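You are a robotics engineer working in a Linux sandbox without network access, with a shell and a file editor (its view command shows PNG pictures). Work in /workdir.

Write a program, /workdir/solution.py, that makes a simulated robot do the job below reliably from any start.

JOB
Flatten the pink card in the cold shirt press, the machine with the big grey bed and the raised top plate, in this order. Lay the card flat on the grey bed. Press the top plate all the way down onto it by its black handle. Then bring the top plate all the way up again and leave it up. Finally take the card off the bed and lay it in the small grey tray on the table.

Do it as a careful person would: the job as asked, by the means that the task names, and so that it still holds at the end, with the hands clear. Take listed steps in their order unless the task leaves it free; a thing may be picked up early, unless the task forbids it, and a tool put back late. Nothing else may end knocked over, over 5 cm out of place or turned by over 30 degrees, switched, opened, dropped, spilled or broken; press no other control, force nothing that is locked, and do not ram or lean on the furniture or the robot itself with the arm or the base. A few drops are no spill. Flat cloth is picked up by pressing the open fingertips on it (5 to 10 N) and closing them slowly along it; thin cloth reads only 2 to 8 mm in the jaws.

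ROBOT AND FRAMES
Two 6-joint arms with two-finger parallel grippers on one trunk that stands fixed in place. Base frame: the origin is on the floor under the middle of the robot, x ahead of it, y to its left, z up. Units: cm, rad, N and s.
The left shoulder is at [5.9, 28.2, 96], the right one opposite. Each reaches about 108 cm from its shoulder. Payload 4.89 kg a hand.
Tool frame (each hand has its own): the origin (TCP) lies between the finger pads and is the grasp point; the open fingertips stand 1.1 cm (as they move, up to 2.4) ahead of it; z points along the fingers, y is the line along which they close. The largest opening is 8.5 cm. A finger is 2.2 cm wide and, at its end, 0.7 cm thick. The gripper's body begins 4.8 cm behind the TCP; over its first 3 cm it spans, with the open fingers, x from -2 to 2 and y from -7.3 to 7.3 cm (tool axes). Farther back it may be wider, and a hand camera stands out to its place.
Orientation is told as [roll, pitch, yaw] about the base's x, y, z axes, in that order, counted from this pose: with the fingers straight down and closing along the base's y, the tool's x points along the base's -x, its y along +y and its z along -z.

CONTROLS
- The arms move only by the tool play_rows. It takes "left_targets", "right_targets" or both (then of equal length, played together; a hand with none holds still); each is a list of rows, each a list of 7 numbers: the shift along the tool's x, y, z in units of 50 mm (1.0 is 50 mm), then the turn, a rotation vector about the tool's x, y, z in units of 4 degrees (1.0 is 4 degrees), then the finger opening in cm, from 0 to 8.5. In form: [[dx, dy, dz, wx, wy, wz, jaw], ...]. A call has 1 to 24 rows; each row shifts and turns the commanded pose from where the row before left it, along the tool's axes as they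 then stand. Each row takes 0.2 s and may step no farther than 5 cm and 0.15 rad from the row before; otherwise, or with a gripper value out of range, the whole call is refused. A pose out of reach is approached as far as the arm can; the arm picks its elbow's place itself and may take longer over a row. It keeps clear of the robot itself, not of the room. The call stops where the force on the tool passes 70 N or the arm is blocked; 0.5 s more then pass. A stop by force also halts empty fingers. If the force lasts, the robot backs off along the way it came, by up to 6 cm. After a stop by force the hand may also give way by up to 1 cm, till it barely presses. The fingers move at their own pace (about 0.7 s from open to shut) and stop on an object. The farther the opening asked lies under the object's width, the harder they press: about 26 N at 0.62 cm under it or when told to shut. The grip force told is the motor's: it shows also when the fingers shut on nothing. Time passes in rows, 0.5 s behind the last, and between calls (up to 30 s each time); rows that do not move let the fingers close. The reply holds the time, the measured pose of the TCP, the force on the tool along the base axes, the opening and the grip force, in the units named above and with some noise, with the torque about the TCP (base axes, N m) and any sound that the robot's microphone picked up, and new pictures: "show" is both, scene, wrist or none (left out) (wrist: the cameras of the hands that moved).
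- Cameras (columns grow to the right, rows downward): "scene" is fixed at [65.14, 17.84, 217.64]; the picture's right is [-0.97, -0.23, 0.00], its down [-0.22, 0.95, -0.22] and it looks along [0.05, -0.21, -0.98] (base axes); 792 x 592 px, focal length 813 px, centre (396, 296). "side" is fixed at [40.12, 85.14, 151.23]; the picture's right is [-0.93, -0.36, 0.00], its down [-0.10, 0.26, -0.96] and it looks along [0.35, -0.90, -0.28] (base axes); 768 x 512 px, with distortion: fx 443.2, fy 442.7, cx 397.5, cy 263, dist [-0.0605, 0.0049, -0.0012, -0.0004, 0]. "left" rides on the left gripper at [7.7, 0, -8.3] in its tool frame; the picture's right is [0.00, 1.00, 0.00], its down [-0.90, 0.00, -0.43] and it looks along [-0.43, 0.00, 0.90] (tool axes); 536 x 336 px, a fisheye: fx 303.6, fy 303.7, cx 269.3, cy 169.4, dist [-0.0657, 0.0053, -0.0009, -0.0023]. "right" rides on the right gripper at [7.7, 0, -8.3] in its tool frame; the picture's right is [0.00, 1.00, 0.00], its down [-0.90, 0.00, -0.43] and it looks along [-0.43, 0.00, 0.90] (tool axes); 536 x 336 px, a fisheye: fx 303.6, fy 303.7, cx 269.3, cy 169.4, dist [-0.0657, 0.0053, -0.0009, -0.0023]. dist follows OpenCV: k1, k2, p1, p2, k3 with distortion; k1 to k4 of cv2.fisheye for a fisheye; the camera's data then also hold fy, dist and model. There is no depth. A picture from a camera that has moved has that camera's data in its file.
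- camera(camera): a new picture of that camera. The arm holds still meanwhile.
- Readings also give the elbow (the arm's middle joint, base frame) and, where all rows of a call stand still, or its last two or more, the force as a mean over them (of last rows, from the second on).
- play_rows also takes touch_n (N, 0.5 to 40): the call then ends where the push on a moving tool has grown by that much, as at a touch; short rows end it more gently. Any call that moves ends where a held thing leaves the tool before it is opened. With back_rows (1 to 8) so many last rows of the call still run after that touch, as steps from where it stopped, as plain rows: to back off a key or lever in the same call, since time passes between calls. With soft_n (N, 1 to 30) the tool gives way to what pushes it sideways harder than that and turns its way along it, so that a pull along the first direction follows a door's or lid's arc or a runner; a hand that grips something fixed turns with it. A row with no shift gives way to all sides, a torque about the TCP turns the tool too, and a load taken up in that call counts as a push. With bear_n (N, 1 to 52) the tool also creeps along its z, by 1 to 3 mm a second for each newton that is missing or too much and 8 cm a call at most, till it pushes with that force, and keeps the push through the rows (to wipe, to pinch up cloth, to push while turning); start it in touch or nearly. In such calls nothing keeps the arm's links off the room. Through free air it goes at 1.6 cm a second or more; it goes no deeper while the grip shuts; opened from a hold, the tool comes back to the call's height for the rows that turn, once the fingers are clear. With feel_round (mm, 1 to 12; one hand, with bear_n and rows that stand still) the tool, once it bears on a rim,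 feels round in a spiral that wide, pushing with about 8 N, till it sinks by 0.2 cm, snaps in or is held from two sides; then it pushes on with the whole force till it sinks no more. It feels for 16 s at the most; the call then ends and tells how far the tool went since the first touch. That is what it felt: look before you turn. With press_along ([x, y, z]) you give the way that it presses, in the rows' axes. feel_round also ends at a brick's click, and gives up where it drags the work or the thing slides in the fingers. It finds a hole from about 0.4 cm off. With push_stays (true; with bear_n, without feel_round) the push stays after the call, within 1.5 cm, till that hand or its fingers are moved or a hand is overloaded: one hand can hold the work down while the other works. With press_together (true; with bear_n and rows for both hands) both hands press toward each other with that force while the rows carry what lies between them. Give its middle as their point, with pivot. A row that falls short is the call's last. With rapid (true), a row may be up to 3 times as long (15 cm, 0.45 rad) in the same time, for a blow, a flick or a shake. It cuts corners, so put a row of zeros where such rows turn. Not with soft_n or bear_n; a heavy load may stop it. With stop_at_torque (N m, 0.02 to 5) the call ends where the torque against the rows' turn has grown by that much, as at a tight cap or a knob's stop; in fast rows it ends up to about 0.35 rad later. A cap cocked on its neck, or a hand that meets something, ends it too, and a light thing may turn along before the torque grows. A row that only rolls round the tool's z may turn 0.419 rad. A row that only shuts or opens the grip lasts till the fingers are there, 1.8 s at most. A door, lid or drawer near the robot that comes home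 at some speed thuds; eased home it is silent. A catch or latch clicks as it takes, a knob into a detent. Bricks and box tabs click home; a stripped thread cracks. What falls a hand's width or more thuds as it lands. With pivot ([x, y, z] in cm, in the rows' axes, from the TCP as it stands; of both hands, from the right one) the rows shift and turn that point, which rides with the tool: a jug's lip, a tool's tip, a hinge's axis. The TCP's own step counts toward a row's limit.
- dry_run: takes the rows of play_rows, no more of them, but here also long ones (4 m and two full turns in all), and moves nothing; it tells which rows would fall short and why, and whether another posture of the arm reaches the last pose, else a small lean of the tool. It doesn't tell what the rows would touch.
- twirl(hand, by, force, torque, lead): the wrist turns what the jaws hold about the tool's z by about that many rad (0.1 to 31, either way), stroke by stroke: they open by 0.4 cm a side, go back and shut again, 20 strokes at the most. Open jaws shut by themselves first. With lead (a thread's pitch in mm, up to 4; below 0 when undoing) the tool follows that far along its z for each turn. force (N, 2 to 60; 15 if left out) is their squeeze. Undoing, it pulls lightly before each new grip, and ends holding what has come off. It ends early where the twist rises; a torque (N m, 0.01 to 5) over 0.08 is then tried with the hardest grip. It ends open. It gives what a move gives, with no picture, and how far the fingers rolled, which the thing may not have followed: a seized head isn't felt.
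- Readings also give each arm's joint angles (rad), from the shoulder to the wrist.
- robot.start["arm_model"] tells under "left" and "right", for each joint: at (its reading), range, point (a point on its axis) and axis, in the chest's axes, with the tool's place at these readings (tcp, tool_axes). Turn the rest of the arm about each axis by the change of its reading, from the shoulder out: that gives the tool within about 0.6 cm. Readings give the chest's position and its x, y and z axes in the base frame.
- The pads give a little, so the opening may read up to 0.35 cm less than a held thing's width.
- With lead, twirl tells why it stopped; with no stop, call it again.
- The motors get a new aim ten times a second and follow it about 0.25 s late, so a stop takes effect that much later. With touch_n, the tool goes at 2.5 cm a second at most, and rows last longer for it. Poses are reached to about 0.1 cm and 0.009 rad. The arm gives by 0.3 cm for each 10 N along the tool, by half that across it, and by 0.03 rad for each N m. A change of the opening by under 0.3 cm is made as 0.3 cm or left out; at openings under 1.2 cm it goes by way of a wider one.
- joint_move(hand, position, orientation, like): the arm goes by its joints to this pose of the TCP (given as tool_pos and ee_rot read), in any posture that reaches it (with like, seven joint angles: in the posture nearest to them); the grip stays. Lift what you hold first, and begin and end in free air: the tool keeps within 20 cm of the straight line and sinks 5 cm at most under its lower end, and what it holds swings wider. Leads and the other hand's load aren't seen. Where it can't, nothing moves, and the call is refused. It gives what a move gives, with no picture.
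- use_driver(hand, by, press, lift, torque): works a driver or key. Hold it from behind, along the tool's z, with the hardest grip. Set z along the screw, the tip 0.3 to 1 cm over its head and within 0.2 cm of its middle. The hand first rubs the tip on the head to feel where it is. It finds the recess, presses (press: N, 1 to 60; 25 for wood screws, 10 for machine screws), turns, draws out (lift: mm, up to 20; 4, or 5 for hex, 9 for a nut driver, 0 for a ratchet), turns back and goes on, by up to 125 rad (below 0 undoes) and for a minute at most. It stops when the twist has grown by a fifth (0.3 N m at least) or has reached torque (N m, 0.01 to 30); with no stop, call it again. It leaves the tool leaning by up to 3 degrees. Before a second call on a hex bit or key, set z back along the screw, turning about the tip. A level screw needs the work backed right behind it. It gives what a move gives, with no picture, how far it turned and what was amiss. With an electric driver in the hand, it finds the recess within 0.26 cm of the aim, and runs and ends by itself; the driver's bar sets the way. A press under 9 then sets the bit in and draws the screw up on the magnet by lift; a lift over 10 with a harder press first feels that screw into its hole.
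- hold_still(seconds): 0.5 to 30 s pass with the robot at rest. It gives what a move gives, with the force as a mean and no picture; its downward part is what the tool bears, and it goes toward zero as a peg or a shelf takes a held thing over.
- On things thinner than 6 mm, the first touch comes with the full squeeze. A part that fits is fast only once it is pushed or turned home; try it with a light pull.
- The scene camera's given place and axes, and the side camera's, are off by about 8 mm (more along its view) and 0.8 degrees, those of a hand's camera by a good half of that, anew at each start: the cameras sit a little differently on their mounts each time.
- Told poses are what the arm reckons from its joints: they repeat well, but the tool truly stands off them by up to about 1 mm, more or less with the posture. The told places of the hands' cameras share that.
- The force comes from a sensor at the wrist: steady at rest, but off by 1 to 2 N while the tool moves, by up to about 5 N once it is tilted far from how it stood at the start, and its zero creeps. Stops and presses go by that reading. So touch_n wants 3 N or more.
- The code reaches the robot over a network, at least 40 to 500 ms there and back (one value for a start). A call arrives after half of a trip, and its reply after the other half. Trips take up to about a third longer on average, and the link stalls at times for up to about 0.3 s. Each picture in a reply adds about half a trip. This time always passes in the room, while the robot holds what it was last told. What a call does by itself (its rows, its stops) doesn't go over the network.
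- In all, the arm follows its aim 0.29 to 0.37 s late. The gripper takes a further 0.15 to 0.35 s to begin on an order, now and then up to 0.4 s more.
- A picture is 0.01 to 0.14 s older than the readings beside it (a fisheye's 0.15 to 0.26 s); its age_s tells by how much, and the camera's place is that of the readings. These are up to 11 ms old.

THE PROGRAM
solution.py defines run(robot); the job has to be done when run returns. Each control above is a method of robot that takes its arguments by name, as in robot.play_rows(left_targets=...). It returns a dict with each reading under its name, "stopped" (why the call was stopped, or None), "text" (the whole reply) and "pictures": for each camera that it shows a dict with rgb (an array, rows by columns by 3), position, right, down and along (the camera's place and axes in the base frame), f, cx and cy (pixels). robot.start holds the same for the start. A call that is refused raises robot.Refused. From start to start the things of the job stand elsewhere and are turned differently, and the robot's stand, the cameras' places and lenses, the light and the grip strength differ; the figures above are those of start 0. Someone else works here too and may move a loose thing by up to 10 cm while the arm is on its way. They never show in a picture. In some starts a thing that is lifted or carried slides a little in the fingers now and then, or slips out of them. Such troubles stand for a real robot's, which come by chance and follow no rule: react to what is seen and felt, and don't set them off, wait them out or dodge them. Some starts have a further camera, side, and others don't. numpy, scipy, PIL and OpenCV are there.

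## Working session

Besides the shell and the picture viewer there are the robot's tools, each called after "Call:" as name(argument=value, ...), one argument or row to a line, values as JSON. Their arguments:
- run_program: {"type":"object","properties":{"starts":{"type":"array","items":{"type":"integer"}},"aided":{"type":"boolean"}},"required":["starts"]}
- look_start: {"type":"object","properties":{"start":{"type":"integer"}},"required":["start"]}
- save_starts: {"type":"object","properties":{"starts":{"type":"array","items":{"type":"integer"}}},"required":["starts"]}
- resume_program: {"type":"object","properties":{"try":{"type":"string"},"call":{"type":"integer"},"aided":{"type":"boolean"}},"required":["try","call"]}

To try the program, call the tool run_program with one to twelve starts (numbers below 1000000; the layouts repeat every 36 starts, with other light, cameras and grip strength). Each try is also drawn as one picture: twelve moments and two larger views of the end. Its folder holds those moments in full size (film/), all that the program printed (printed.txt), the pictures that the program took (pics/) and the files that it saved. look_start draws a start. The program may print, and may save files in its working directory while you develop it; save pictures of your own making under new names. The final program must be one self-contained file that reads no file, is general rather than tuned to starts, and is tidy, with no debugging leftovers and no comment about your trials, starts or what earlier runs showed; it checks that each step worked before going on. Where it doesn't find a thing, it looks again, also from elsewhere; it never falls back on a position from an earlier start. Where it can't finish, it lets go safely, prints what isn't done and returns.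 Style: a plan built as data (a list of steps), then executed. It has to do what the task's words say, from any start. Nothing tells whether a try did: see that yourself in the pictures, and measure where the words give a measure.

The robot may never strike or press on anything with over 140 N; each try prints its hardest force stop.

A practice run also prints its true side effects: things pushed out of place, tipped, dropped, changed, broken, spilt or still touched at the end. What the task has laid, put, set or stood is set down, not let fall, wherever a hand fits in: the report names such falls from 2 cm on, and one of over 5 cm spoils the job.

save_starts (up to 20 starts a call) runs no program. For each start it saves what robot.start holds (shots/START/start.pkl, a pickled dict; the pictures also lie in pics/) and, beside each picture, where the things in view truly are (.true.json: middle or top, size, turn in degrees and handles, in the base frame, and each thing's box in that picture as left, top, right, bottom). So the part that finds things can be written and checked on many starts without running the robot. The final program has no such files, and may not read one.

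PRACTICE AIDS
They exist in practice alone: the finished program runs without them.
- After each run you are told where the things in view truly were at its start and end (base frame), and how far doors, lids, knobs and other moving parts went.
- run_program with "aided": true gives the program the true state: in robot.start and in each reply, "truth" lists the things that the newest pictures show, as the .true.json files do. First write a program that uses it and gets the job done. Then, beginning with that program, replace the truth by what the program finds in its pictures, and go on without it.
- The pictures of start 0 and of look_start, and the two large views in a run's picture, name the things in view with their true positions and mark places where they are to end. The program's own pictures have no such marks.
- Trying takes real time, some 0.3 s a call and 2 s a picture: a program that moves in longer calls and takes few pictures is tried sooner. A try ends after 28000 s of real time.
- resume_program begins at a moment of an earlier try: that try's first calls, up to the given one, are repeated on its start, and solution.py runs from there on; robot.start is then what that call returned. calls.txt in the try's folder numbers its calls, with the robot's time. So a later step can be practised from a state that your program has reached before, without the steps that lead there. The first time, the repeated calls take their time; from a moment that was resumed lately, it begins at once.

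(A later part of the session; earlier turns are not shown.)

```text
#37 push      t=73.3 l p=[56.12  1.07 87.08] e=[-0.53  0.07  0.12] re=0.62 F=[1.6 0.3 3.3] gap=8.51 g=0.5 
     | ['stops so far: 1, the hardest at 113 N']
#38 up        t=75.1 l p=[56.5   1.09 89.95] e=[-0.55  0.09 -0.01] re=0.86 F=[-0.5  0.4  0.3] gap=8.51 g=0.0 
     | ['stops so far: 1, the hardest at 113 N']
#39           t=77.1 l p=[ 59.69   5.03 103.95] e=[-0.31  0.03 -0.05] re=0.97 F=[-0.2 -0.7  0.2] gap=8.51 g=0.0 
#40 look at_edge card [56.6, -0.7, 86.1] -74.0 0 tray [63.0, -20.0, 87.0] -90.0 platen 55.0
     | ['stops so far: 1, the hardest at 113 N']
#41           t=79.1 l p=[ 60.79   7.97 109.99] e=[-0.21 -0.03 -0.01] re=0.86 F=[-0.8  0.1 -0.7] gap=8.51 g=0.0 
     | ['stops so far: 1, the hardest at 113 N']
#42 pregrip   t=82.6 r p=[48.86 -0.72 86.16] e=[-0.14 -0.02  0.01] re=0.24 F=[0.8 2.4 0.3] gap=3.04 g=0.1 
#43 look pregrip card [56.6, -0.7, 86.1] -74.0 0 tray [63.0, -20.0, 87.0] -90.0 platen 55.0
     | ['stops so far: 1, the hardest at 113 N']
#44 in        t=85.7 r p=[52.97 -0.72 86.21] e=[-0.18 -0.02  0.06] re=0.31 F=[ 0.8  2.7 -0.6] gap=3.04 g=0.1 
     | ['stops so far: 1, the hardest at 113 N']
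#45 close     t=87.5 r p=[52.96 -0.71 86.21] e=[-0.19 -0.01  0.06] re=0.31 F=[ 0.78  2.76 -0.67] gap=0.24 g=16.6 
#46 look gripped card [56.6, -0.7, 86.2] -74.0 0 tray [63.0, -20.0, 87.0] -90.0 platen 55.0
     | ['right hand out of reach, approached as far as the arm can: row 7 (row 7: the arm would meet the other arm; short by 1.8 cm and 0.0 rad)', 'stops so far: 1, the hardest at 113 N']
!!! OFF [-0.61  9.05  1.81]
#47 lift      t=90.3 r p=[57.36  0.36 91.29] e=[-2.12  0.07 -9.  ] re=0.41 F=[-0.3  2.2 -0.5] gap=0.24 g=15.9 
#48 look lifted card [60.5, -0.6, 89.8] -90.0 26 tray [63.0, -20.0, 87.0] -90.0 platen 55.0
     | ['stops so far: 1, the hardest at 113 N']
#49           t=92.7 l p=[ 71.94   9.93 116.8 ] e=[-0.06 -0.07 -0.2 ] re=0.96 F=[-0.1 -0.1  0.1] gap=8.51 g=0.2 
     | ['stops so far: 2, the hardest at 113 N']
#50 carry     t=95.7 r p=[67.25  0.44 90.55] e=[0. 0. 0.] re=0.00 F=[-5.3  2.9 -0.6] gap=0.51 g=19.1 stopped in row 9 (right hand): the force on the tool passed its limit at 70 N (the readings are from after the stop); the commanded pose is now the measured one
#51 look lost card [66.7, -0.9, 91.0] -91.0 33 tray [63.0, -20.0, 87.0] -90.0 platen 55.0
#52 look lost card [66.6, -0.9, 91.0] -91.0 33 tray [63.0, -20.0, 87.0] -90.0 platen 55.0

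start 8: the program ran to its end; ended at 189 s after 104 calls; force stops 8, the hardest at 92 N; side effects: none; picture: runs/009_start8/film.png
truly, at the start (base frame, cm): tape log card middle [62.0, 17.5, 86.1], turned 5.0 degrees; shirt press bed top [87.0, 9.0, 95.0], turned -90.0 degrees; shirt press platen middle [95.1, 9.0, 117.4], turned to 55.0 degrees (shut 0.0, open 55.0); blank badge tray top [63.0, -10.0, 86.3], turned -90.0 degrees; old notes cassette middle [64.0, -27.0, 86.4], turned -85.0 degrees; badge press lever middle [92.5, -31.0, 126.8], turned to -0.0 degrees (shut 0.0, open 60.0); scrap tape reel middle [66.0, -44.0, 86.5], turned 15.0 degrees; blank badge tray middle [63.0, -10.0, 87.0], turned -90.0 degrees
truly, at the end (base frame, cm): tape log card middle [77.9, 9.1, 95.1], turned 88.0 degrees; shirt press bed top [87.0, 9.0, 95.0], turned -90.0 degrees; shirt press platen middle [88.2, 9.0, 97.9], turned to 0.2 degrees (shut 0.0, open 55.0); blank badge tray top [63.0, -10.0, 86.3], turned -90.0 degrees; blank badge tray middle [63.0, -10.0, 87.0], turned -90.0 degrees; old notes cassette middle [64.0, -27.0, 86.4], turned -85.0 degrees; shirt press switch middle [103.9, -15.0, 92.5], turned to -0.0 degrees (shut 0.0, open 50.0)
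truly, parts that move: shirt press platen turns from 0 (shut) to 55 (open) degrees: 55 at the start, 0.2 to 55 on the way, 0.2 at the end; badge press lever turns from 0 (shut) to 60 (open) degrees: -0 at the start, -0 to -0 on the way, -0 at the end; bulk eraser switch turns from 0 (shut) to 50 (open) degrees: -0 at the start, -0 to -0 on the way, -0 at the end; shirt press switch turns from 0 (shut) to 50 (open) degrees: -0 at the start, -0 to -0 on the way, -0 at the end; badge press ram slides from 0 (shut) to 52 (open) mm: 0 at the start, 0 to 0 on the way, 0 at the end
hardest at 92 N']
!!! OFF [ 0.8   0.6  -2.15]
#90           t=166.5 l p=[ 78.43   9.88 103.25] e=[0.63 0.78 2.15] re=3.88 F=[10.6 20.7 40.3] gap=8.4 g=0.1 
     | ['stops so far: 7, the hardest at 92 N']
#91 hover     t=167.7 l p=[ 78.95   9.68 103.1 ] e=[0. 0. 0.] re=0.00 F=[-5.1 -0.5  7.2] gap=8.36 g=0.0 stopped in row 2 (left hand): the force on the tool passed its limit at 84 N (the readings are from after the stop); the commanded pose is now the measured one
#92 look hover_cage card [77.8, 9.1, 95.1] 88.0 0 tray [63.0, -10.0, 87.0] -90.0 platen 0.2
     | ['stops so far: 7, the hardest at 92 N']
!!! OFF [-0.01 -0.02 -0.  ]
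#93 touch     t=169.1 l p=[ 78.96   9.69 103.32] e=[-0.02 -0.01  0.  ] re=6.05 F=[-3.5 -1.3  5.4] gap=8.52 g=0.1 touch
     | ['stops so far: 7, the hardest at 92 N']
!!! OFF [ 0.05  0.05 -0.12]
#94           t=170.3 l p=[ 79.03   9.74 103.39] e=[0.05 0.04 0.12] re=5.21 F=[-3.21 -1.66  4.94] gap=8.52 g=0.1 
     | ['stops so far: 8, the hardest at 92 N']
#95 push      t=175.3 l p=[ 72.88   9.84 103.54] e=[0. 0. 0.] re=0.00 F=[6.6 1.  1.8] gap=8.48 g=0.1 stopped in row 22 (left hand): the force on the tool passed its limit at 74 N (the readings are from after the stop); the commanded pose is now the measured one
     | ['stops so far: 8, the hardest at 92 N']
#96 up        t=176.9 l p=[ 73.18   9.84 106.44] e=[-0.1  0.  -0.1] re=1.40 F=[-0.4 -0.1 -0.1] gap=8.52 g=0.0 
     | ['stops so far: 8, the hardest at 92 N']
#97           t=178.3 l p=[ 73.68  13.76 112.84] e=[-0.32  0.06 -0.16] re=1.80 F=[-0.4  0.1 -0.4] gap=8.52 g=0.0 
#98 look at_edge card [77.9, 9.1, 95.1] 88.0 0 tray [63.0, -10.0, 87.0] -90.0 platen 0.2
     | ['stops so far: 8, the hardest at 92 N']
#99           t=179.9 l p=[ 74.5   16.74 118.94] e=[-0.5   0.04 -0.06] re=1.89 F=[-0.1 -0.8  0.1] gap=8.52 g=0.0 
     | ['stops so far: 8, the hardest at 92 N']
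#100 pregrip   t=184.3 r p=[62.86  9.23 95.03] e=[-0.14  0.13 -0.12] re=0.36 F=[-4.4 -0.3 -0.8] gap=3.0 g=0.1 
#101 look pregrip card [77.9, 9.1, 95.1] 88.0 0 tray [63.0, -10.0, 87.0] -90.0 platen 0.2
     | ['stops so far: 8, the hardest at 92 N']
#102 in        t=187.0 r p=[66.98  9.28 95.02] e=[-0.17  0.18 -0.13] re=0.40 F=[-4.3 -0.4 -1.1] gap=3.0 g=0.1 
     | ['stops so far: 8, the hardest at 92 N']
#103 close     t=188.4 r p=[66.98  9.28 95.03] e=[-0.17  0.18 -0.12] re=0.40 F=[-4.26 -0.38 -0.77] gap=0.0 g=25.3 
#104 look gripped card [77.9, 9.1, 95.1] 88.0 0 tray [63.0, -10.0, 87.0] -90.0 platen 0.2
ABORT empty

start 9: the program ran to its end; ended at 202 s after 119 calls; force stops 0; side effects: none; picture: runs/009_start9/film.png
truly, at the start (base frame, cm): tape log card middle [63.0, 16.2, 86.1], turned -126.0 degrees; shirt press bed top [87.0, 9.0, 95.0], turned -90.0 degrees; shirt press platen middle [95.1, 9.0, 117.4], turned to 55.0 degrees (shut 0.0, open 55.0); blank badge tray top [63.0, -10.0, 86.3], turned -90.0 degrees; old notes cassette middle [64.0, -27.0, 86.4], turned -85.0 degrees; badge press lever middle [92.5, -31.0, 126.8], turned to -0.0 degrees (shut 0.0, open 60.0); scrap tape reel middle [66.0, -44.0, 86.5], turned 15.0 degrees; blank badge tray middle [63.0, -10.0, 87.0], turned -90.0 degrees
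truly, at the end (base frame, cm): tape log card middle [61.9, 4.5, 86.1], turned -90.0 degrees; shirt press bed top [87.0, 9.0, 95.0], turned -90.0 degrees; shirt press platen middle [95.1, 9.0, 117.4], turned to 55.0 degrees (shut 0.0, open 55.0); blank badge tray top [63.0, -10.0, 86.3], turned -90.0 degrees; blank badge tray middle [63.0, -10.0, 87.0], turned -90.0 degrees; old notes cassette middle [64.0, -27.0, 86.4], turned -85.0 degrees; scrap tape reel middle [66.0, -44.0, 86.5], turned 15.0 degrees; badge press lever middle [92.5, -31.0, 126.8], turned to -0.0 degrees (shut 0.0, open 60.0); badge press ram middle [93.0, -31.0, 98.8], slid to 0.0 (shut 0.0, open 5.2)
truly, parts that move: shirt press platen turns from 0 (shut) to 55 (open) degrees: 55 at the start, 0.2 to 55 on the way, 55 at the end; badge press lever turns from 0 (shut) to 60 (open) degrees: -0 at the start, -0 to -0 on the way, -0 at the end; bulk eraser switch turns from 0 (shut) to 50 (open) degrees: -0 at the start, -0 to -0 on the way, -0 at the end; badge press ram slides from 0 (shut) to 52 (open) mm: 0 at the start, 0 to 0 on the way, 0 at the end; shirt press switch turns from 0 (shut) to 50 (open) degrees: -0 at the start, -0 to -0 on the way, -0 at the end
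.24 -0.03 -0.03] re=1.03 F=[-5.1  3.4  4.2] gap=3.0 g=0.1 
#103 close     t=184.9 r p=[66.91  8.97 95.13] e=[-0.24 -0.03 -0.02] re=1.02 F=[-4.96  3.25  4.42] gap=0.25 g=33.1 
#104 look gripped card [71.3, 9.0, 95.1] -90.0 0 tray [63.0, -10.0, 87.0] -90.0 platen 55.0
#105           t=187.6 l p=[ 63.07  -4.02 112.3 ] e=[ 0.07 -0.02  0.  ] re=0.33 F=[0.4 0.  0.3] gap=8.51 g=0.1 
#106 look tray0 card [71.3, 9.0, 95.1] -90.0 0 tray [63.0, -10.0, 87.0] -90.0 platen 55.0
     | ['right hand out of reach, approached as far as the arm can: row 12 (row 12: the arm would meet the other arm; short by 1.2 cm and 0.0 rad)']
!!! OFF [-14.45  -1.36   1.57]
#107 carry     t=190.9 r p=[58.63  4.42 94.08] e=[ 2.05 14.45  0.36] re=3.13 F=[-3.4  2.8  3.1] gap=0.25 g=33.4 
     | ['left hand out of reach, approached as far as the arm can: row 1 (row 1: the arm would meet the other arm; short by 2.1 cm and 0.0 rad)']
!!! OFF [ 1.99  0.01 -5.97]
#108           t=191.9 l p=[ 63.01  -4.01 112.27] e=[0.01 1.99 5.97] re=0.35 F=[ 0.5  0.1 -0.2] gap=8.51 g=0.0 
#109 look over_tray card [62.5, 4.5, 92.1] -90.0 28 tray [63.0, -10.0, 87.0] -90.0 platen 55.0
slid [-0.03  0.02  0.04]
     | ['right hand out of reach, approached as far as the arm can: row 1 (row 1: the arm would meet the other arm; short by 0.6 cm and 0.0 rad)']
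!!! OFF [-14.47  -1.97  -2.82]
#110 into      t=193.0 r p=[58.63  4.44 94.07] e=[-1.4  14.47  3.15] re=3.13 F=[-3.5  2.7  3.2] gap=0.25 g=32.7 
#111 look into_tray card [62.5, 4.5, 92.1] -90.0 28 tray [63.0, -10.0, 87.0] -90.0 platen 55.0
!!! OFF [-14.47  -1.99  -2.82]
#112 down      t=194.9 r p=[58.64  4.44 93.08] e=[-1.39 14.47  3.16] re=3.25 F=[-3.7  2.3  3.5] gap=0.25 g=33.7 
#113 look down_tray card [62.5, 4.5, 91.1] -90.0 28 tray [63.0, -10.0, 87.0] -90.0 platen 55.0
!!! OFF [-14.46  -1.98  -2.82]
#114 open      t=196.4 r p=[58.63  4.43 93.08] e=[-1.4  14.46  3.16] re=3.08 F=[-3.67  2.26  3.43] gap=1.4 g=0.2 
#115 look open_tray card [62.5, 4.5, 88.9] -89.0 51 tray [63.0, -10.0, 87.0] -90.0 platen 55.0
!!! OFF [-14.47  -1.81  -2.84]
#116 out       t=198.8 r p=[55.53  4.44 94.75] e=[-1.5  14.47  3.02] re=3.25 F=[-3.4  2.7  3. ] gap=1.4 g=0.1 
!!! OFF [-14.49  -1.62  -2.93]
#117 park      t=201.7 r p=[ 45.8  -15.51 106.52] e=[-2.2  14.49  2.52] re=3.17 F=[-4.4  2.9  3.8] gap=1.4 g=0.0 
#118 look in_tray card [61.9, 4.5, 86.1] -90.0 0 tray [63.0, -10.0, 87.0] -90.0 platen 55.0
#119 look end card [61.9, 4.5, 86.1] -90.0 0 tray [63.0, -10.0, 87.0] -90.0 platen 55.0

start 10: the program ran to its end; ended at 194 s after 102 calls; force stops 9, the hardest at 86 N; side effects: none; picture: runs/009_start10/film.png
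truly, at the start (base frame, cm): tape log card middle [63.2, 15.3, 86.1], turned 89.0 degrees; shirt press bed top [87.0, 9.0, 95.0], turned -90.0 degrees; shirt press platen middle [95.1, 9.0, 117.4], turned to 55.0 degrees (shut 0.0, open 55.0); blank badge tray top [63.0, -10.0, 86.3], turned -90.0 degrees; old notes cassette middle [64.0, -27.0, 86.4], turned -85.0 degrees; badge press lever middle [92.5, -31.0, 126.8], turned to -0.0 degrees (shut 0.0, open 60.0); scrap tape reel middle [66.0, -44.0, 86.5], turned 15.0 degrees; blank badge tray middle [63.0, -10.0, 87.0], turned -90.0 degrees
truly, at the end (base frame, cm): tape log card middle [78.0, 9.1, 95.1], turned 92.0 degrees; shirt press bed top [87.0, 9.0, 95.0], turned -90.0 degrees; shirt press platen middle [88.2, 9.0, 97.9], turned to 0.2 degrees (shut 0.0, open 55.0); blank badge tray top [63.0, -10.0, 86.3], turned -90.0 degrees; blank badge tray middle [63.0, -10.0, 87.0], turned -90.0 degrees; old notes cassette middle [64.0, -27.0, 86.4], turned -85.0 degrees; shirt press switch middle [103.9, -15.0, 92.5], turned to -0.0 degrees (shut 0.0, open 50.0)
truly, parts that move: shirt press platen turns from 0 (shut) to 55 (open) degrees: 55 at the start, 0.2 to 55 on the way, 0.2 at the end; badge press lever turns from 0 (shut) to 60 (open) degrees: -0 at the start, -0 to -0 on the way, -0 at the end; bulk eraser switch turns from 0 (shut) to 50 (open) degrees: -0 at the start, -0 to -0 on the way, -0 at the end; shirt press switch turns from 0 (shut) to 50 (open) degrees: -0 at the start, -0 to -0 on the way, -0 at the end; badge press ram slides from 0 (shut) to 52 (open) mm: 0 at the start, 0 to 0 on the way, 0 at the end
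ar: 7, the hardest at 86 N']
!!! OFF [ 0.76  0.77 -2.29]
#88           t=168.6 l p=[ 78.64   9.89 103.39] e=[0.74 0.79 2.29] re=2.99 F=[10.1 22.9 40.9] gap=8.41 g=0.1 
     | ['stops so far: 8, the hardest at 86 N']
#89 hover     t=169.9 l p=[ 79.16   9.75 103.34] e=[0. 0. 0.] re=0.00 F=[-3.4  0.4  8.4] gap=8.41 g=0.0 stopped in row 2 (left hand): the force on the tool passed its limit at 85 N (the readings are from after the stop); the commanded pose is now the measured one
#90 look hover_cage card [77.9, 9.1, 95.1] 92.0 0 tray [63.0, -10.0, 87.0] -90.0 platen 0.2
     | ['stops so far: 8, the hardest at 86 N']
!!! OFF [-0.04 -0.01 -0.01]
#91 touch     t=171.7 l p=[ 79.17   9.72 103.49] e=[-0.01 -0.04  0.01] re=5.01 F=[-2.  -0.3  5.3] gap=8.48 g=0.0 touch
     | ['stops so far: 8, the hardest at 86 N']
!!! OFF [ 0.03 -0.05 -0.12]
#92           t=172.9 l p=[ 79.13   9.79 103.54] e=[-0.05  0.03  0.12] re=4.44 F=[-1.71 -0.39  5.61] gap=8.51 g=0.0 
     | ['stops so far: 9, the hardest at 86 N']
#93 push      t=178.4 l p=[ 72.62   9.89 103.64] e=[0. 0. 0.] re=0.00 F=[0.5 1.7 1. ] gap=8.51 g=0.0 stopped in row 23 (left hand): the force on the tool passed its limit at 81 N (the readings are from after the stop); the commanded pose is now the measured one
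     | ['stops so far: 9, the hardest at 86 N']
#94 up        t=180.2 l p=[ 73.05   9.77 106.56] e=[ 0.03 -0.12 -0.08] re=1.22 F=[ 0.2  0.8 -0.1] gap=8.51 g=0.0 
     | ['stops so far: 9, the hardest at 86 N']
#95           t=181.7 l p=[ 73.84  13.75 112.96] e=[-0.16 -0.01 -0.04] re=1.29 F=[ 0.2  0.7 -0.3] gap=8.51 g=0.0 
#96 look at_edge card [78.0, 9.1, 95.1] 92.0 0 tray [63.0, -10.0, 87.0] -90.0 platen 0.2
     | ['stops so far: 9, the hardest at 86 N']
#97           t=183.8 l p=[ 74.7   16.75 118.9 ] e=[-0.3  -0.01 -0.1 ] re=1.29 F=[-0.2  1.3 -0.5] gap=8.51 g=0.0 
     | ['stops so far: 9, the hardest at 86 N']
#98 pregrip   t=188.3 r p=[63.09  9.22 95.23] e=[0.09 0.12 0.08] re=0.33 F=[1.6 0.4 1. ] gap=3.01 g=0.2 
#99 look pregrip card [78.0, 9.1, 95.1] 92.0 0 tray [63.0, -10.0, 87.0] -90.0 platen 0.2
     | ['stops so far: 9, the hardest at 86 N']
#100 in        t=191.4 r p=[67.26  9.15 95.3 ] e=[0.11 0.05 0.15] re=0.24 F=[1.8 0.5 1.3] gap=3.01 g=0.0 
     | ['stops so far: 9, the hardest at 86 N']
#101 close     t=193.1 r p=[67.27  9.14 95.32] e=[0.12 0.04 0.17] re=0.24 F=[1.77 0.53 1.11] gap=0.0 g=27.5 
#102 look gripped card [78.0, 9.1, 95.1] 92.0 0 tray [63.0, -10.0, 87.0] -90.0 platen 0.2
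ABORT empty

start 11: the program ran to its end; ended at 244 s after 119 calls; force stops 0; side effects: none; picture: runs/009_start11/film.png
truly, at the start (base frame, cm): tape log card middle [63.6, 8.1, 86.1], turned -100.0 degrees; shirt press bed top [87.0, 9.0, 95.0], turned -90.0 degrees; shirt press platen middle [95.1, 9.0, 117.4], turned to 55.0 degrees (shut 0.0, open 55.0); blank badge tray top [63.0, -10.0, 86.3], turned -90.0 degrees; old notes cassette middle [64.0, -27.0, 86.4], turned -85.0 degrees; badge press lever middle [92.5, -31.0, 126.8], turned to -0.0 degrees (shut 0.0, open 60.0); scrap tape reel middle [66.0, -44.0, 86.5], turned 15.0 degrees; blank badge tray middle [63.0, -10.0, 87.0], turned -90.0 degrees
truly, at the end (base frame, cm): tape log card middle [63.4, -9.7, 86.4], turned -90.0 degrees; shirt press bed top [87.0, 9.0, 95.0], turned -90.0 degrees; shirt press platen middle [95.1, 9.0, 117.4], turned to 55.0 degrees (shut 0.0, open 55.0); blank badge tray top [63.0, -10.0, 86.3], turned -90.0 degrees; blank badge tray middle [63.0, -10.0, 87.0], turned -90.0 degrees; old notes cassette middle [64.0, -27.0, 86.4], turned -85.0 degrees; scrap tape reel middle [66.0, -44.0, 86.5], turned 15.0 degrees; bulk eraser switch middle [76.0, -54.0, 90.3], turned to -0.0 degrees (shut 0.0, open 50.0); badge press ram middle [93.0, -31.0, 98.8], slid to 0.0 (shut 0.0, open 5.2); sticky tape reel middle [66.2, -64.0, 86.5], turned 25.0 degrees; badge press lever middle [92.5, -31.0, 126.8], turned to -0.0 degrees (shut 0.0, open 60.0); shirt press switch middle [103.9, -15.0, 92.5], turned to -0.0 degrees (shut 0.0, open 50.0)
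truly, parts that move: shirt press platen turns from 0 (shut) to 55 (open) degrees: 55 at the start, 0.2 to 55 on the way, 55 at the end; badge press lever turns from 0 (shut) to 60 (open) degrees: -0 at the start, -0 to -0 on the way, -0 at the end; bulk eraser switch turns from 0 (shut) to 50 (open) degrees: -0 at the start, -0 to -0 on the way, -0 at the end; badge press ram slides from 0 (shut) to 52 (open) mm: 0 at the start, 0 to 0 on the way, 0 at the end; shirt press switch turns from 0 (shut) to 50 (open) degrees: -0 at the start, -0 to -0 on the way, -0 at the end
 98.84] e=[-0.18 -0.08 -0.06] re=0.13 F=[ 0.3  0.  -0.7] gap=8.52 g=0.0 
#97           t=204.1 l p=[ 73.82  12.88 112.95] e=[-0.18 -0.02 -0.05] re=0.18 F=[-0.1 -0.6 -0.7] gap=8.52 g=0.0 
#98 look at_edge card [71.1, 9.0, 95.1] -90.0 0 tray [63.0, -10.0, 87.0] -90.0 platen 55.0
#99           t=206.3 l p=[ 74.86  15.86 118.83] e=[-0.14 -0.04 -0.17] re=0.16 F=[ 0.  -0.3 -1.1] gap=8.52 g=0.0 
#100 pregrip   t=211.1 r p=[62.76  9.1  95.3 ] e=[-0.24  0.1   0.15] re=0.40 F=[-1.3 -3.6  2.7] gap=3.0 g=0.1 
#101 look pregrip card [71.1, 9.0, 95.1] -90.0 0 tray [63.0, -10.0, 87.0] -90.0 platen 55.0
#102 in        t=214.3 r p=[66.85  9.17 95.28] e=[-0.3   0.17  0.13] re=0.40 F=[-2.1 -3.3  2.4] gap=3.0 g=0.1 
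#103 close     t=216.2 r p=[66.85  9.17 95.31] e=[-0.3   0.17  0.16] re=0.40 F=[-2.02 -3.36  2.38] gap=0.24 g=30.2 
#104 look gripped card [71.0, 9.0, 95.3] -90.0 0 tray [63.0, -10.0, 87.0] -90.0 platen 55.0
#105           t=219.7 l p=[ 62.85  -4.04 112.25] e=[-0.15 -0.04 -0.05] re=0.21 F=[-0.2 -0.3 -0.6] gap=8.52 g=0.0 
#106 look tray0 card [71.0, 9.0, 95.3] -90.0 0 tray [63.0, -10.0, 87.0] -90.0 platen 55.0
#107 carry     t=225.2 r p=[56.53 -9.7  93.89] e=[-0.26  0.13  0.08] re=0.54 F=[-1.9 -2.5  1.5] gap=0.24 g=30.3 
#108           t=226.8 l p=[ 62.81  -6.07 106.27] e=[-0.19 -0.07 -0.03] re=0.17 F=[ 0.1 -0.6  0.1] gap=8.52 g=0.1 
#109 look over_tray card [60.2, -9.8, 91.8] -90.0 30 tray [63.0, -10.0, 87.0] -90.0 platen 55.0
slid [0.08 0.01 0.19]
#110 into      t=230.6 r p=[60.01 -9.66 91.07] e=[-0.23  0.17  0.06] re=0.54 F=[-2.6 -2.5  2.2] gap=0.24 g=29.8 
#111 look into_tray card [63.7, -9.8, 89.0] -90.0 30 tray [63.0, -10.0, 87.0] -90.0 platen 55.0
#112 down      t=233.2 r p=[60.   -9.63 90.2 ] e=[-0.24  0.2   0.19] re=0.39 F=[-2.8 -2.   4.8] gap=0.24 g=30.2 
#113 look down_tray card [63.7, -9.8, 88.1] -90.0 29 tray [63.0, -10.0, 87.0] -90.0 platen 55.0
#114 open      t=235.4 r p=[60.01 -9.65 90.08] e=[-0.23  0.18  0.07] re=0.58 F=[-2.15 -2.58  3.2 ] gap=1.4 g=0.0 
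#115 look open_tray card [63.6, -9.8, 87.8] -90.0 23 tray [63.0, -10.0, 87.0] -90.0 platen 55.0
#116 out       t=238.7 r p=[57.01 -9.66 91.87] e=[-0.2   0.17  0.11] re=0.58 F=[-1.6 -2.7  2.1] gap=1.4 g=0.0 
#117 park      t=242.3 r p=[ 47.84 -29.96 104.1 ] e=[-0.16  0.04  0.1 ] re=0.44 F=[-2.  -2.9  2.1] gap=1.4 g=0.1 
#118 look in_tray card [63.4, -9.7, 86.4] -90.0 0 tray [63.0, -10.0, 87.0] -90.0 platen 55.0
#119 look end card [63.4, -9.7, 86.4] -90.0 0 tray [63.0, -10.0, 87.0] -90.0 platen 55.0

start 19: the program ran to its end; ended at 189 s after 104 calls; force stops 9, the hardest at 108 N; side effects: none; picture: runs/009_start19/film.png
truly, at the start (base frame, cm): tape log card middle [68.3, 11.8, 86.1], turned 57.0 degrees; shirt press bed top [92.0, 9.0, 95.0], turned -90.0 degrees; shirt press platen middle [100.1, 9.0, 117.4], turned to 55.0 degrees (shut 0.0, open 55.0); blank badge tray top [68.0, -10.0, 86.3], turned -90.0 degrees; old notes cassette middle [69.0, -27.0, 86.4], turned -85.0 degrees; blank badge tray middle [68.0, -10.0, 87.0], turned -90.0 degrees; scrap tape reel middle [71.0, -44.0, 86.5], turned 15.0 degrees
truly, at the end (base frame, cm): tape log card middle [83.3, 9.1, 95.1], turned 90.0 degrees; shirt press bed top [92.0, 9.0, 95.0], turned -90.0 degrees; shirt press platen middle [93.1, 9.0, 103.2], turned to 13.8 degrees (shut 0.0, open 55.0); blank badge tray top [68.0, -10.0, 86.3], turned -90.0 degrees; blank badge tray middle [68.0, -10.0, 87.0], turned -90.0 degrees; old notes cassette middle [69.0, -27.0, 86.4], turned -85.0 degrees; shirt press switch middle [108.9, -15.0, 92.5], turned to -0.0 degrees (shut 0.0, open 50.0)
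truly, parts that move: shirt press platen turns from 0 (shut) to 55 (open) degrees: 55 at the start, 0.2 to 55 on the way, 13.8 at the end; bulk eraser switch turns from 0 (shut) to 50 (open) degrees: -0 at the start, -0 to -0 on the way, -0 at the end; badge press ram slides from 0 (shut) to 52 (open) mm: 0 at the start, 0 to 0 on the way, 0 at the end; shirt press switch turns from 0 (shut) to 50 (open) degrees: -0 at the start, -0 to -0 on the way, -0 at the end
dest at 93 N']
#93 touch     t=172.0 l p=[ 74.65  11.96 110.7 ] e=[-0.16  0.   -0.09] re=1.02 F=[0.3 0.1 0.7] gap=8.52 g=0.0 touch
     | ['hardest press of base, trunk or arm so far: 41 N', 'stops so far: 8, the hardest at 93 N']
#94           t=173.2 l p=[ 74.6   12.   110.55] e=[-0.21  0.04  0.12] re=1.02 F=[-1.55  0.53  2.4 ] gap=8.55 g=0.0 
     | ['hardest press of base, trunk or arm so far: 41 N', 'stops so far: 8, the hardest at 93 N']
!!! OFF [ 0.   -0.9  -0.12]
#95 push      t=174.9 l p=[ 74.75  11.96 110.56] e=[-0.9   0.    0.12] re=0.58 F=[-29.6   3.9   4.2] gap=8.64 g=1.5 
     | ['hardest press of base, trunk or arm so far: 41 N', 'stops so far: 8, the hardest at 93 N']
!!! OFF [-0.13 -1.08  0.84]
#96 up        t=176.7 l p=[ 74.97  11.83 112.6 ] e=[-1.08 -0.13 -0.84] re=0.38 F=[-39.6   2.5 -16.4] gap=8.55 g=0.9 
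     | ['hardest press of base, trunk or arm so far: 41 N', 'stops so far: 9, the hardest at 108 N']
#97           t=177.9 l p=[ 75.08  12.43 113.06] e=[0. 0. 0.] re=0.00 F=[-46.4 -14.8   3.8] gap=8.55 g=0.5 stopped in row 2 (left hand): the force on the tool passed its limit at 108 N (the readings are from after the stop); the commanded pose is now the measured one
#98 look at_edge card [83.3, 9.1, 95.1] 90.0 0 tray [68.0, -10.0, 87.0] -90.0 platen 11.1
     | ['hardest press of base, trunk or arm so far: 41 N', 'stops so far: 10, the hardest at 108 N']
#99           t=179.6 l p=[ 75.77  13.35 114.01] e=[0. 0. 0.] re=0.00 F=[-1.5 -0.1 -2.2] gap=8.52 g=0.0 stopped in row 4 (left hand): the force on the tool passed its limit at 89 N (the readings are from after the stop); the commanded pose is now the measured one
     | ['hardest press of base, trunk or arm so far: 41 N', 'stops so far: 10, the hardest at 108 N']
#100 pregrip   t=184.2 r p=[67.89  9.3  95.32] e=[-0.11  0.2   0.17] re=0.57 F=[ 1.6 -2.   3.3] gap=3.0 g=0.1 
#101 look pregrip card [83.3, 9.1, 95.1] 90.0 0 tray [68.0, -10.0, 87.0] -90.0 platen 13.8
     | ['hardest press of base, trunk or arm so far: 41 N', 'stops so far: 10, the hardest at 108 N']
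#102 in        t=187.1 r p=[72.    9.32 95.33] e=[-0.15  0.22  0.18] re=0.62 F=[ 1.5 -1.8  2.7] gap=3.0 g=0.1 
     | ['hardest press of base, trunk or arm so far: 41 N', 'stops so far: 10, the hardest at 108 N']
#103 close     t=188.7 r p=[71.98  9.32 95.34] e=[-0.17  0.22  0.19] re=0.62 F=[ 1.62 -1.95  2.82] gap=0.0 g=24.0 
#104 look gripped card [83.3, 9.1, 95.1] 90.0 0 tray [68.0, -10.0, 87.0] -90.0 platen 13.8
ABORT empty

start 22: the program ran to its end; ended at 203 s after 102 calls; force stops 8, the hardest at 95 N; side effects: none; picture: runs/009_start22/film.png
truly, at the start (base frame, cm): tape log card middle [63.9, 11.6, 86.1], turned -90.0 degrees; shirt press bed top [87.0, 9.0, 95.0], turned -90.0 degrees; shirt press platen middle [95.1, 9.0, 117.4], turned to 55.0 degrees (shut 0.0, open 55.0); blank badge tray top [63.0, -10.0, 86.3], turned -90.0 degrees; old notes cassette middle [64.0, -27.0, 86.4], turned -85.0 degrees; badge press lever middle [92.5, -31.0, 126.8], turned to -0.0 degrees (shut 0.0, open 60.0); scrap tape reel middle [66.0, -44.0, 86.5], turned 15.0 degrees; blank badge tray middle [63.0, -10.0, 87.0], turned -90.0 degrees
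truly, at the end (base frame, cm): tape log card middle [78.1, 9.0, 95.1], turned -90.0 degrees; shirt press bed top [87.0, 9.0, 95.0], turned -90.0 degrees; shirt press platen middle [88.2, 9.0, 97.9], turned to 0.2 degrees (shut 0.0, open 55.0); blank badge tray top [63.0, -10.0, 86.3], turned -90.0 degrees; blank badge tray middle [63.0, -10.0, 87.0], turned -90.0 degrees; old notes cassette middle [64.0, -27.0, 86.4], turned -85.0 degrees; shirt press switch middle [103.9, -15.0, 92.5], turned to -0.0 degrees (shut 0.0, open 50.0)
truly, parts that move: shirt press platen turns from 0 (shut) to 55 (open) degrees: 55 at the start, 0.2 to 55 on the way, 0.2 at the end; badge press lever turns from 0 (shut) to 60 (open) degrees: -0 at the start, -0 to -0 on the way, -0 at the end; bulk eraser switch turns from 0 (shut) to 50 (open) degrees: -0 at the start, -0 to -0 on the way, -0 at the end; badge press ram slides from 0 (shut) to 52 (open) mm: 0 at the start, 0 to 0 on the way, 0 at the end; shirt press switch turns from 0 (shut) to 50 (open) degrees: -0 at the start, -0 to -0 on the way, -0 at the end
 10.06 102.44] e=[0. 0. 0.] re=0.00 F=[-16.8   0.3   8.2] gap=8.0 g=0.0 stopped in row 4 (left hand): the force on the tool passed its limit at 73 N (the readings are from after the stop); the commanded pose is now the measured one
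     | ['stops so far: 7, the hardest at 95 N']
!!! OFF [ 1.08  1.   -3.34]
#89 hover     t=176.8 l p=[ 79.1   10.08 101.24] e=[1.   1.08 3.34] re=4.12 F=[ 0.3 24.7 63.9] gap=7.6 g=0.1 
#90 look hover_cage card [78.1, 9.0, 95.1] -90.0 0 tray [63.0, -10.0, 87.0] -90.0 platen 0.2
     | ['stops so far: 8, the hardest at 95 N']
#91 touch     t=178.6 l p=[ 79.05   9.93 102.08] e=[0. 0. 0.] re=0.00 F=[-13.    0.9  21. ] gap=7.9 g=0.0 stopped in row 2 (left hand): the force on the tool passed its limit at 74 N (the readings are from after the stop); the commanded pose is now the measured one
     | ['stops so far: 8, the hardest at 95 N']
#92           t=181.2 l p=[ 79.1    9.97 103.15] e=[0.05 0.04 0.12] re=0.98 F=[-5.78 -0.18  9.51] gap=8.31 g=0.1 
     | ['stops so far: 8, the hardest at 95 N']
!!! OFF [ 0.24  0.92 -0.12]
#93 push      t=187.1 l p=[ 71.57  10.17 103.89] e=[0.92 0.24 0.12] re=3.22 F=[26.6 -2.1  8.1] gap=8.28 g=0.0 
     | ['stops so far: 8, the hardest at 95 N']
!!! OFF [0.18 0.27 0.24]
#94 up        t=188.9 l p=[ 71.32  10.11 106.53] e=[ 0.27  0.18 -0.24] re=2.02 F=[ 2.4 -0.4  1.3] gap=8.56 g=0.1 
     | ['stops so far: 8, the hardest at 95 N']
!!! OFF [0.16 0.44 0.46]
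#95           t=190.5 l p=[ 74.44  14.09 112.54] e=[ 0.44  0.16 -0.46] re=1.90 F=[-0.5 -0.5 -0.1] gap=8.53 g=0.1 
#96 look at_edge card [78.1, 9.0, 95.1] -90.0 0 tray [63.0, -10.0, 87.0] -90.0 platen 0.2
     | ['stops so far: 8, the hardest at 95 N']
!!! OFF [0.16 0.58 0.39]
#97           t=192.7 l p=[ 75.58  17.09 118.61] e=[ 0.58  0.16 -0.39] re=1.79 F=[-0.3 -0.4 -0.4] gap=8.53 g=0.0 
     | ['stops so far: 8, the hardest at 95 N']
#98 pregrip   t=197.3 r p=[62.72  9.04 95.13] e=[-0.28  0.04 -0.02] re=0.15 F=[-2.   3.9  2. ] gap=3.01 g=0.1 
#99 look pregrip card [78.1, 9.0, 95.1] -90.0 0 tray [63.0, -10.0, 87.0] -90.0 platen 0.2
     | ['stops so far: 8, the hardest at 95 N']
#100 in        t=200.6 r p=[66.91  9.01 95.1 ] e=[-0.24  0.01 -0.05] re=0.25 F=[-2.8  4.1  2.1] gap=3.01 g=0.0 
     | ['stops so far: 8, the hardest at 95 N']
#101 close     t=202.4 r p=[66.91  9.   95.1 ] e=[-0.24  0.   -0.05] re=0.25 F=[-2.68  4.17  2.08] gap=0.0 g=28.3 
#102 look gripped card [78.1, 9.0, 95.1] -90.0 0 tray [63.0, -10.0, 87.0] -90.0 platen 0.2
ABORT empty
```

```bash
cd /workdir; for s in 0 1 4 7 9; do echo "== $s"; grep -m2 -B1 -A2 -E "out of reach|stopped in|leant" runs/009_start$s/printed.txt | cut -c1-230 | head -8; done; for s in 5 8 10 19 22 3 9 11; do echo "== $s"; grep -E "^#.* (arc|close|open)|angle|heard" runs/009_start$s/printed.txt | grep -v " r p=" | cut -c1-250 | sed -e 's/t=[0-9.]* l p=\[[^]]*\]//' -e 's/e=\[[^]]*\]//' | paste -sd' ' | sed -e 's/#/\n#/g' | tr -s ' ' | sed -n '2p;6,12p' | cut -c1-200; done
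```

```text
== 0
#15 look bed0 card [62.2, 7.9, 86.1] -89.0 0 tray [63.0, -15.0, 87.0] -90.0 platen 55.0
     | ['left hand out of reach, approached as far as the arm can: row 22 (row 22: joint 3 at its end (1 is at the shoulder); short by 0.6 cm and 0.122 rad)']
!!! OFF [-1.53  0.65  0.21]
#17           t=40.1 l p=[ 73.35  -0.47 116.79] e=[-0.65  1.53 -0.21] re=19.82 F=[0.1 1.4 0.3] gap=8.51 g=0.0 
== 1
#15 look bed0 card [64.0, 4.7, 86.1] 108.0 0 tray [63.0, -15.0, 87.0] -90.0 platen 55.0
     | ['left hand out of reach, approached as far as the arm can: row 22 (row 22: joint 3 at its end (1 is at the shoulder); short by 0.6 cm and 0.122 rad)']
!!! OFF [-1.6   0.69  0.11]
#17           t=34.2 l p=[ 73.31  -0.4  116.89] e=[-0.69  1.6  -0.11] re=19.82 F=[ 0.4  0.  -0.3] gap=8.52 g=0.1 
== 4
#15 look bed0 card [64.5, 8.4, 86.1] 79.0 0 tray [63.0, -15.0, 87.0] -90.0 platen 55.0
     | ['left hand out of reach, approached as far as the arm can: row 22 (row 22: joint 3 at its end (1 is at the shoulder); short by 0.6 cm and 0.122 rad)']
!!! OFF [-1.52  0.76  0.11]
#17           t=34.5 l p=[ 73.24  -0.48 116.89] e=[-0.76  1.52 -0.11] re=19.88 F=[-0.3  0.2  0.1] gap=8.53 g=0.1 
--
     | ['stops so far: 1, the hardest at 82 N']
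#32 hover     t=55.7 l p=[67.41 11.09 93.48] e=[0. 0. 0.] re=0.00 F=[-26.2   9.3  15.6] gap=7.85 g=0.0 stopped in row 2 (left hand): the force on the tool passed its limit at 82 N (the readings are from after the stop); the comman
#33 look hover_cage card [64.5, 8.4, 86.1] 79.0 0 tray [63.0, -15.0, 87.0] -90.0 platen 55.0
== 7
#15 look bed0 card [61.6, 5.9, 86.1] -20.0 0 tray [63.0, -20.0, 87.0] -90.0 platen 55.0
     | ['left hand out of reach, approached as far as the arm can: row 11 (row 11: joint 3 at its end (1 is at the shoulder); short by 0.6 cm and 0.122 rad)']
!!! OFF [-7.71  1.45  0.18]
#17           t=36.3 l p=[ 72.55   0.71 116.82] e=[-1.45  7.71 -0.18] re=93.10 F=[-0.2  0.1  0.1] gap=8.51 g=0.2 
--
     | ['stops so far: 1, the hardest at 113 N']
#20           t=41.8 l p=[ 79.77  12.24 116.37] e=[0. 0. 0.] re=0.00 F=[-12.    1.9  -0.2] gap=8.51 g=0.1 stopped in row 3 (left hand): the force on the tool passed its limit at 113 N (the readings are from after the stop); the co
#21 look survey5 card [61.6, 5.9, 86.1] -20.0 0 tray [63.0, -20.0, 87.0] -90.0 platen 55.0
== 9
#106 look tray0 card [71.3, 9.0, 95.1] -90.0 0 tray [63.0, -10.0, 87.0] -90.0 platen 55.0
     | ['right hand out of reach, approached as far as the arm can: row 12 (row 12: the arm would meet the other arm; short by 1.2 cm and 0.0 rad)']
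!!! OFF [-14.45  -1.36   1.57]
#107 carry     t=190.9 r p=[58.63  4.42 94.08] e=[ 2.05 14.45  0.36] re=3.13 F=[-3.4  2.8  3.1] gap=0.25 g=33.4 
     | ['left hand out of reach, approached as far as the arm can: row 1 (row 1: the arm would meet the other arm; short by 2.1 cm and 0.0 rad)']
!!! OFF [ 1.99  0.01 -5.97]
#108           t=191.9 l p=[ 63.01  -4.01 112.27] e=[0.01 1.99 5.97] re=0.35 F=[ 0.5  0.1 -0.2] gap=8.51 g=0.0 
== 5
#67 close re=0.24 F=[ 0.83 -3.68 3.95] gap=2.15 g=19.9 
#72 arc-0.6 re=0.50 F=[ 3.14 -3.59 19.46] gap=2.15 g=20.1 angle 0.22 radius 45.90 Ft 17.5 Fr -1.2 
#74 arc re=0.00 F=[ -9.98 -1.87 -39.13] gap=2.15 g=19.4 stopped in row 8 (left hand): the held thing left the tool; the commanded pose is now the measured one angle 0.24 radius 45.86 Ft -42.2 Fr 5.2 
#75 arc re=0.00 F=[-13.9 0. -21.8] gap=4.81 g=15.9 stopped in row 4 (left hand): the held thing left the tool; the commanded pose is now the measured one angle 1.89 radius 45.40 Ft -25.7 Fr 10.4 
#76 arc re=0.31 F=[-14.81 -2.67 -23.63] gap=7.55 g=13.6 angle 52.79 radius 45.50 Ft -26.0 Fr -14.5 
#77 arc54.5 re=0.22 F=[-16.36 -2.08 -21.95] gap=7.73 g=13.3 angle 54.24 radius 45.62 Ft -26.1 Fr -13.0 
#78 arc55.3 re=0.22 F=[-16.91 -1.82 -21.62] gap=7.81 g=14.4 angle 55.08 radius 45.68 Ft -26.3 Fr -12.8 
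#79 arc55.8 re=0.12 F=[-17.41 -3.27 -20.98] gap=7.84 g=13.6 angle 55.53 radius 45.72 Ft -26.3 Fr -12.2 
== 8
#68 close re=0.14 F=[-4.65 -1.69 0.59] gap=2.16 g=30.7 
#73 arc-0.6 re=0.38 F=[-2.84 -5.67 16.64] gap=2.16 g=31.2 angle 0.17 radius 45.86 Ft 16.3 Fr 0.3 
#75 arc re=1.94 F=[-21.89 -2.51 -44.2 ] gap=2.12 g=30.9 angle 0.20 radius 45.83 Ft -46.3 Fr 12.4 
#76 arc re=0.00 F=[-7.8 0.2 -6. ] gap=2.16 g=30.4 stopped in row 3 (left hand): the force on the tool passed its limit at 71 N (the readings are from after the stop); the commanded pose is now th angl
#77 arc re=0.00 F=[-3.7 -3.5 -3.2] gap=2.16 g=30.9 stopped in row 3 (left hand): the force on the tool passed its limit at 80 N (the readings are from after the stop); the commanded pose is now th ang
#78 arc54.5 re=0.00 F=[-5.7 -1.6 0.7] gap=2.16 g=31.1 stopped in row 3 (left hand): the force on the tool passed its limit at 87 N (the readings are from after the stop); the commanded pose is now th 
#79 arc55.3 re=0.00 F=[-5.5 -0.8 0.7] gap=2.16 g=31.2 stopped in row 3 (left hand): the force on the tool passed its limit at 84 N (the readings are from after the stop); the commanded pose is now th 
#80 arc55.8 re=0.00 F=[-0.9 -1.2 1.1] gap=2.16 g=30.8 stopped in row 3 (left hand): the force on the tool passed its limit at 92 N (the readings are from after the stop); the commanded pose is now th 
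== 10
#66 close re=0.10 F=[2.45 0.92 0.44] gap=2.16 g=33.8 
#71 arc-0.6 re=0.23 F=[ 5.52 3.63 17. ] gap=2.16 g=33.8 angle 0.23 radius 45.75 Ft 18.0 Fr -1.6 
#73 arc re=1.82 F=[-13.05 5.78 -44.69] gap=2.12 g=34.0 angle 0.26 radius 45.71 Ft -45.4 Fr 9.9 
#74 arc re=0.00 F=[ 2.2 5.8 -4.4] gap=2.16 g=33.7 stopped in row 3 (left hand): the force on the tool passed its limit at 72 N (the readings are from after the stop); the commanded pose is now th angl
#75 arc re=0.00 F=[ 3.5 0.4 -0.1] gap=2.16 g=33.5 stopped in row 3 (left hand): the force on the tool passed its limit at 80 N (the readings are from after the stop); the commanded pose is now th angl
#76 arc54.5 re=0.00 F=[26.6 -1.3 -9. ] gap=2.29 g=28.9 stopped in row 3 (left hand): the force on the tool passed its limit at 86 N (the readings are from after the stop); the commanded pose is now th
#77 arc55.3 re=0.00 F=[ 3.7 0.6 -17.7] gap=2.23 g=23.1 stopped in row 3 (left hand): the force on the tool passed its limit at 72 N (the readings are from after the stop); the commanded pose is now an
#78 arc55.8 re=0.00 F=[ 0.7 1.7 -22.1] gap=3.17 g=17.4 stopped in row 3 (left hand): the force on the tool passed its limit at 82 N (the readings are from after the stop); the commanded pose is now an
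== 19
#68 close re=0.35 F=[2.1 1.39 1.96] gap=2.16 g=28.9 
#73 arc-0.6 re=0.19 F=[ 6.25 1.87 16.38] gap=2.16 g=28.8 angle 0.24 radius 45.81 Ft 16.0 Fr -2.5 
#75 arc re=2.34 F=[-12.55 2.43 -42.82] gap=2.12 g=28.3 angle 0.27 radius 45.78 Ft -45.0 Fr 9.5 
#76 arc re=0.00 F=[ -1.5 2.6 -11.7] gap=2.16 g=29.1 stopped in row 3 (left hand): the force on the tool passed its limit at 71 N (the readings are from after the stop); the commanded pose is now angle
#77 arc re=0.00 F=[-4. 1.6 -8.1] gap=2.16 g=28.5 stopped in row 3 (left hand): the force on the tool passed its limit at 80 N (the readings are from after the stop); the commanded pose is now th angle
#78 arc54.5 re=0.00 F=[ 2.8 1.2 -1.1] gap=2.12 g=29.0 stopped in row 3 (left hand): the force on the tool passed its limit at 86 N (the readings are from after the stop); the commanded pose is now th 
#79 arc55.3 re=0.00 F=[3.3 1.1 0.6] gap=2.37 g=25.1 stopped in row 3 (left hand): the force on the tool passed its limit at 78 N (the readings are from after the stop); the commanded pose is now the m
#80 arc55.8 re=0.00 F=[ 1.3 1.9 -2.2] gap=2.2 g=17.8 stopped in row 3 (left hand): the held thing left the tool; the commanded pose is now the measured one angle 2.50 radius 42.58 Ft -3.1 Fr 0.2 
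== 22
#66 close re=0.29 F=[-0.4 -0.38 5.94] gap=2.17 g=34.5 
#71 arc-0.6 re=0.23 F=[ 4.1 0.02 20.18] gap=2.17 g=34.3 angle 0.27 radius 45.82 Ft 16.3 Fr -3.3 
#73 arc re=1.82 F=[-14.41 3.45 -46.66] gap=2.11 g=35.2 angle 0.30 radius 45.77 Ft -52.3 Fr 7.5 | ['heard: click', 'stops so far: 1, the hardest at 73 N'] 
#74 arc re=0.00 F=[29.9 -7.5 2.4] gap=2.11 g=36.9 stopped in row 3 (left hand): the force on the tool passed its limit at 73 N (the readings are from after the stop); the commanded pose is now th angl
#75 arc re=0.00 F=[ 1. -1.3 3.1] gap=2.17 g=35.3 stopped in row 3 (left hand): the force on the tool passed its limit at 82 N (the readings are from after the stop); the commanded pose is now th angle
#76 arc54.5 re=0.00 F=[15.8 -3.4 -3.2] gap=2.33 g=31.1 stopped in row 3 (left hand): the force on the tool passed its limit at 85 N (the readings are from after the stop); the commanded pose is now th
#77 arc55.3 re=0.00 F=[ 0.8 0.6 -4. ] gap=2.08 g=25.3 stopped in row 3 (left hand): the force on the tool passed its limit at 73 N (the readings are from after the stop); the commanded pose is now th 
#78 arc55.8 re=0.00 F=[-0.2 -0.1 5.1] gap=3.07 g=18.8 stopped in row 3 (left hand): the held thing left the tool; the commanded pose is now the measured one angle 1.84 radius 42.71 Ft 0.8 Fr -0.7 | ['
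== 3
#67 close re=0.17 F=[ 1.72 -0.5 -1.14] gap=2.17 g=22.2 
#72 arc-0.6 re=0.30 F=[ 3.15 -0.14 10.53] gap=2.17 g=21.9 angle 0.28 radius 45.87 Ft 12.6 Fr -0.3 
#74 arc re=0.00 F=[-10.12 3.14 -47.47] gap=2.17 g=22.1 stopped in row 8 (left hand): the held thing left the tool; the commanded pose is now the measured one angle 0.30 radius 45.83 Ft -46.5 Fr 6.3 
#75 arc re=0.00 F=[ 0.1 1.2 -2.3] gap=2.17 g=22.2 stopped in row 4 (left hand): the held thing left the tool; the commanded pose is now the measured one angle 5.92 radius 45.96 Ft -0.6 Fr 1.2 
#76 arc re=0.45 F=[-15.13 2.48 -26.7 ] gap=2.13 g=21.6 angle 52.35 radius 45.51 Ft -27.0 Fr -12.5 
#77 arc54.5 re=0.44 F=[-15.56 2.45 -26.79] gap=2.13 g=21.9 angle 53.79 radius 45.50 Ft -27.1 Fr -13.0 
#78 arc55.3 re=0.44 F=[-16.6 1.94 -25.19] gap=2.13 g=21.9 angle 54.62 radius 45.53 Ft -27.0 Fr -11.5 
#79 arc55.8 re=0.44 F=[-15.92 1.62 -25.6 ] gap=2.13 g=22.0 angle 55.17 radius 45.51 Ft -26.5 Fr -12.4 
== 9
#68 close re=0.26 F=[-0.14 -1.47 -0.56] gap=2.16 g=38.3 
#73 arc-0.6 re=0.36 F=[ 3.23 1.44 16.67] gap=2.16 g=38.9 angle 0.23 radius 45.84 Ft 18.9 Fr -1.6 
#75 arc re=1.54 F=[-15.66 3.36 -44.55] gap=2.13 g=38.4 angle 0.26 radius 45.80 Ft -44.1 Fr 10.2 
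#76 arc re=1.24 F=[-20.33 2.11 -19.34] gap=2.13 g=39.4 angle 26.47 radius 45.64 Ft -25.4 Fr 7.3 
#77 arc re=0.78 F=[-20.33 1.55 -15.25] gap=2.21 g=37.8 angle 51.83 radius 45.35 Ft -23.9 Fr -0.8 
#78 arc54.5 re=0.78 F=[-20.26 2.31 -14.94] gap=2.24 g=37.7 angle 53.27 radius 45.34 Ft -23.6 Fr -1.2 
#79 arc55.3 re=0.65 F=[-20.7 2.4 -14.85] gap=2.24 g=37.4 angle 54.24 radius 45.32 Ft -24.0 Fr -1.3 
#80 arc55.8 re=0.65 F=[-20.5 2.62 -15.08] gap=2.24 g=37.1 angle 54.77 radius 45.33 Ft -23.9 Fr -1.8 
== 11
#68 close re=0.32 F=[ 1.17 -2.28 -0.83] gap=2.12 g=35.1 
#73 arc-0.6 re=0.32 F=[ 5.75 -1.64 15.6 ] gap=2.16 g=35.8 angle 0.23 radius 45.87 Ft 18.6 Fr -3.1 
#75 arc re=1.83 F=[-14.2 1.69 -45.17] gap=2.12 g=35.6 angle 0.26 radius 45.84 Ft -44.1 Fr 9.9 
#76 arc re=1.29 F=[-20.56 0.22 -19.2 ] gap=2.16 g=35.6 angle 26.54 radius 45.67 Ft -25.5 Fr 8.7 
#77 arc re=0.83 F=[-20.22 1.92 -14.03] gap=2.2 g=34.8 angle 51.89 radius 45.38 Ft -23.8 Fr 1.2 
#78 arc54.5 re=0.72 F=[-20.39 1.79 -13.24] gap=2.24 g=35.0 angle 53.43 radius 45.36 Ft -23.5 Fr 1.3 
#79 arc55.3 re=0.72 F=[-20.54 0.33 -13.37] gap=2.24 g=34.6 angle 54.27 radius 45.35 Ft -23.8 Fr 0.9 
#80 arc55.8 re=0.72 F=[-20.41 1.06 -13.2 ] gap=2.24 g=34.8 angle 54.78 radius 45.36 Ft -23.6 Fr 0.8 
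```

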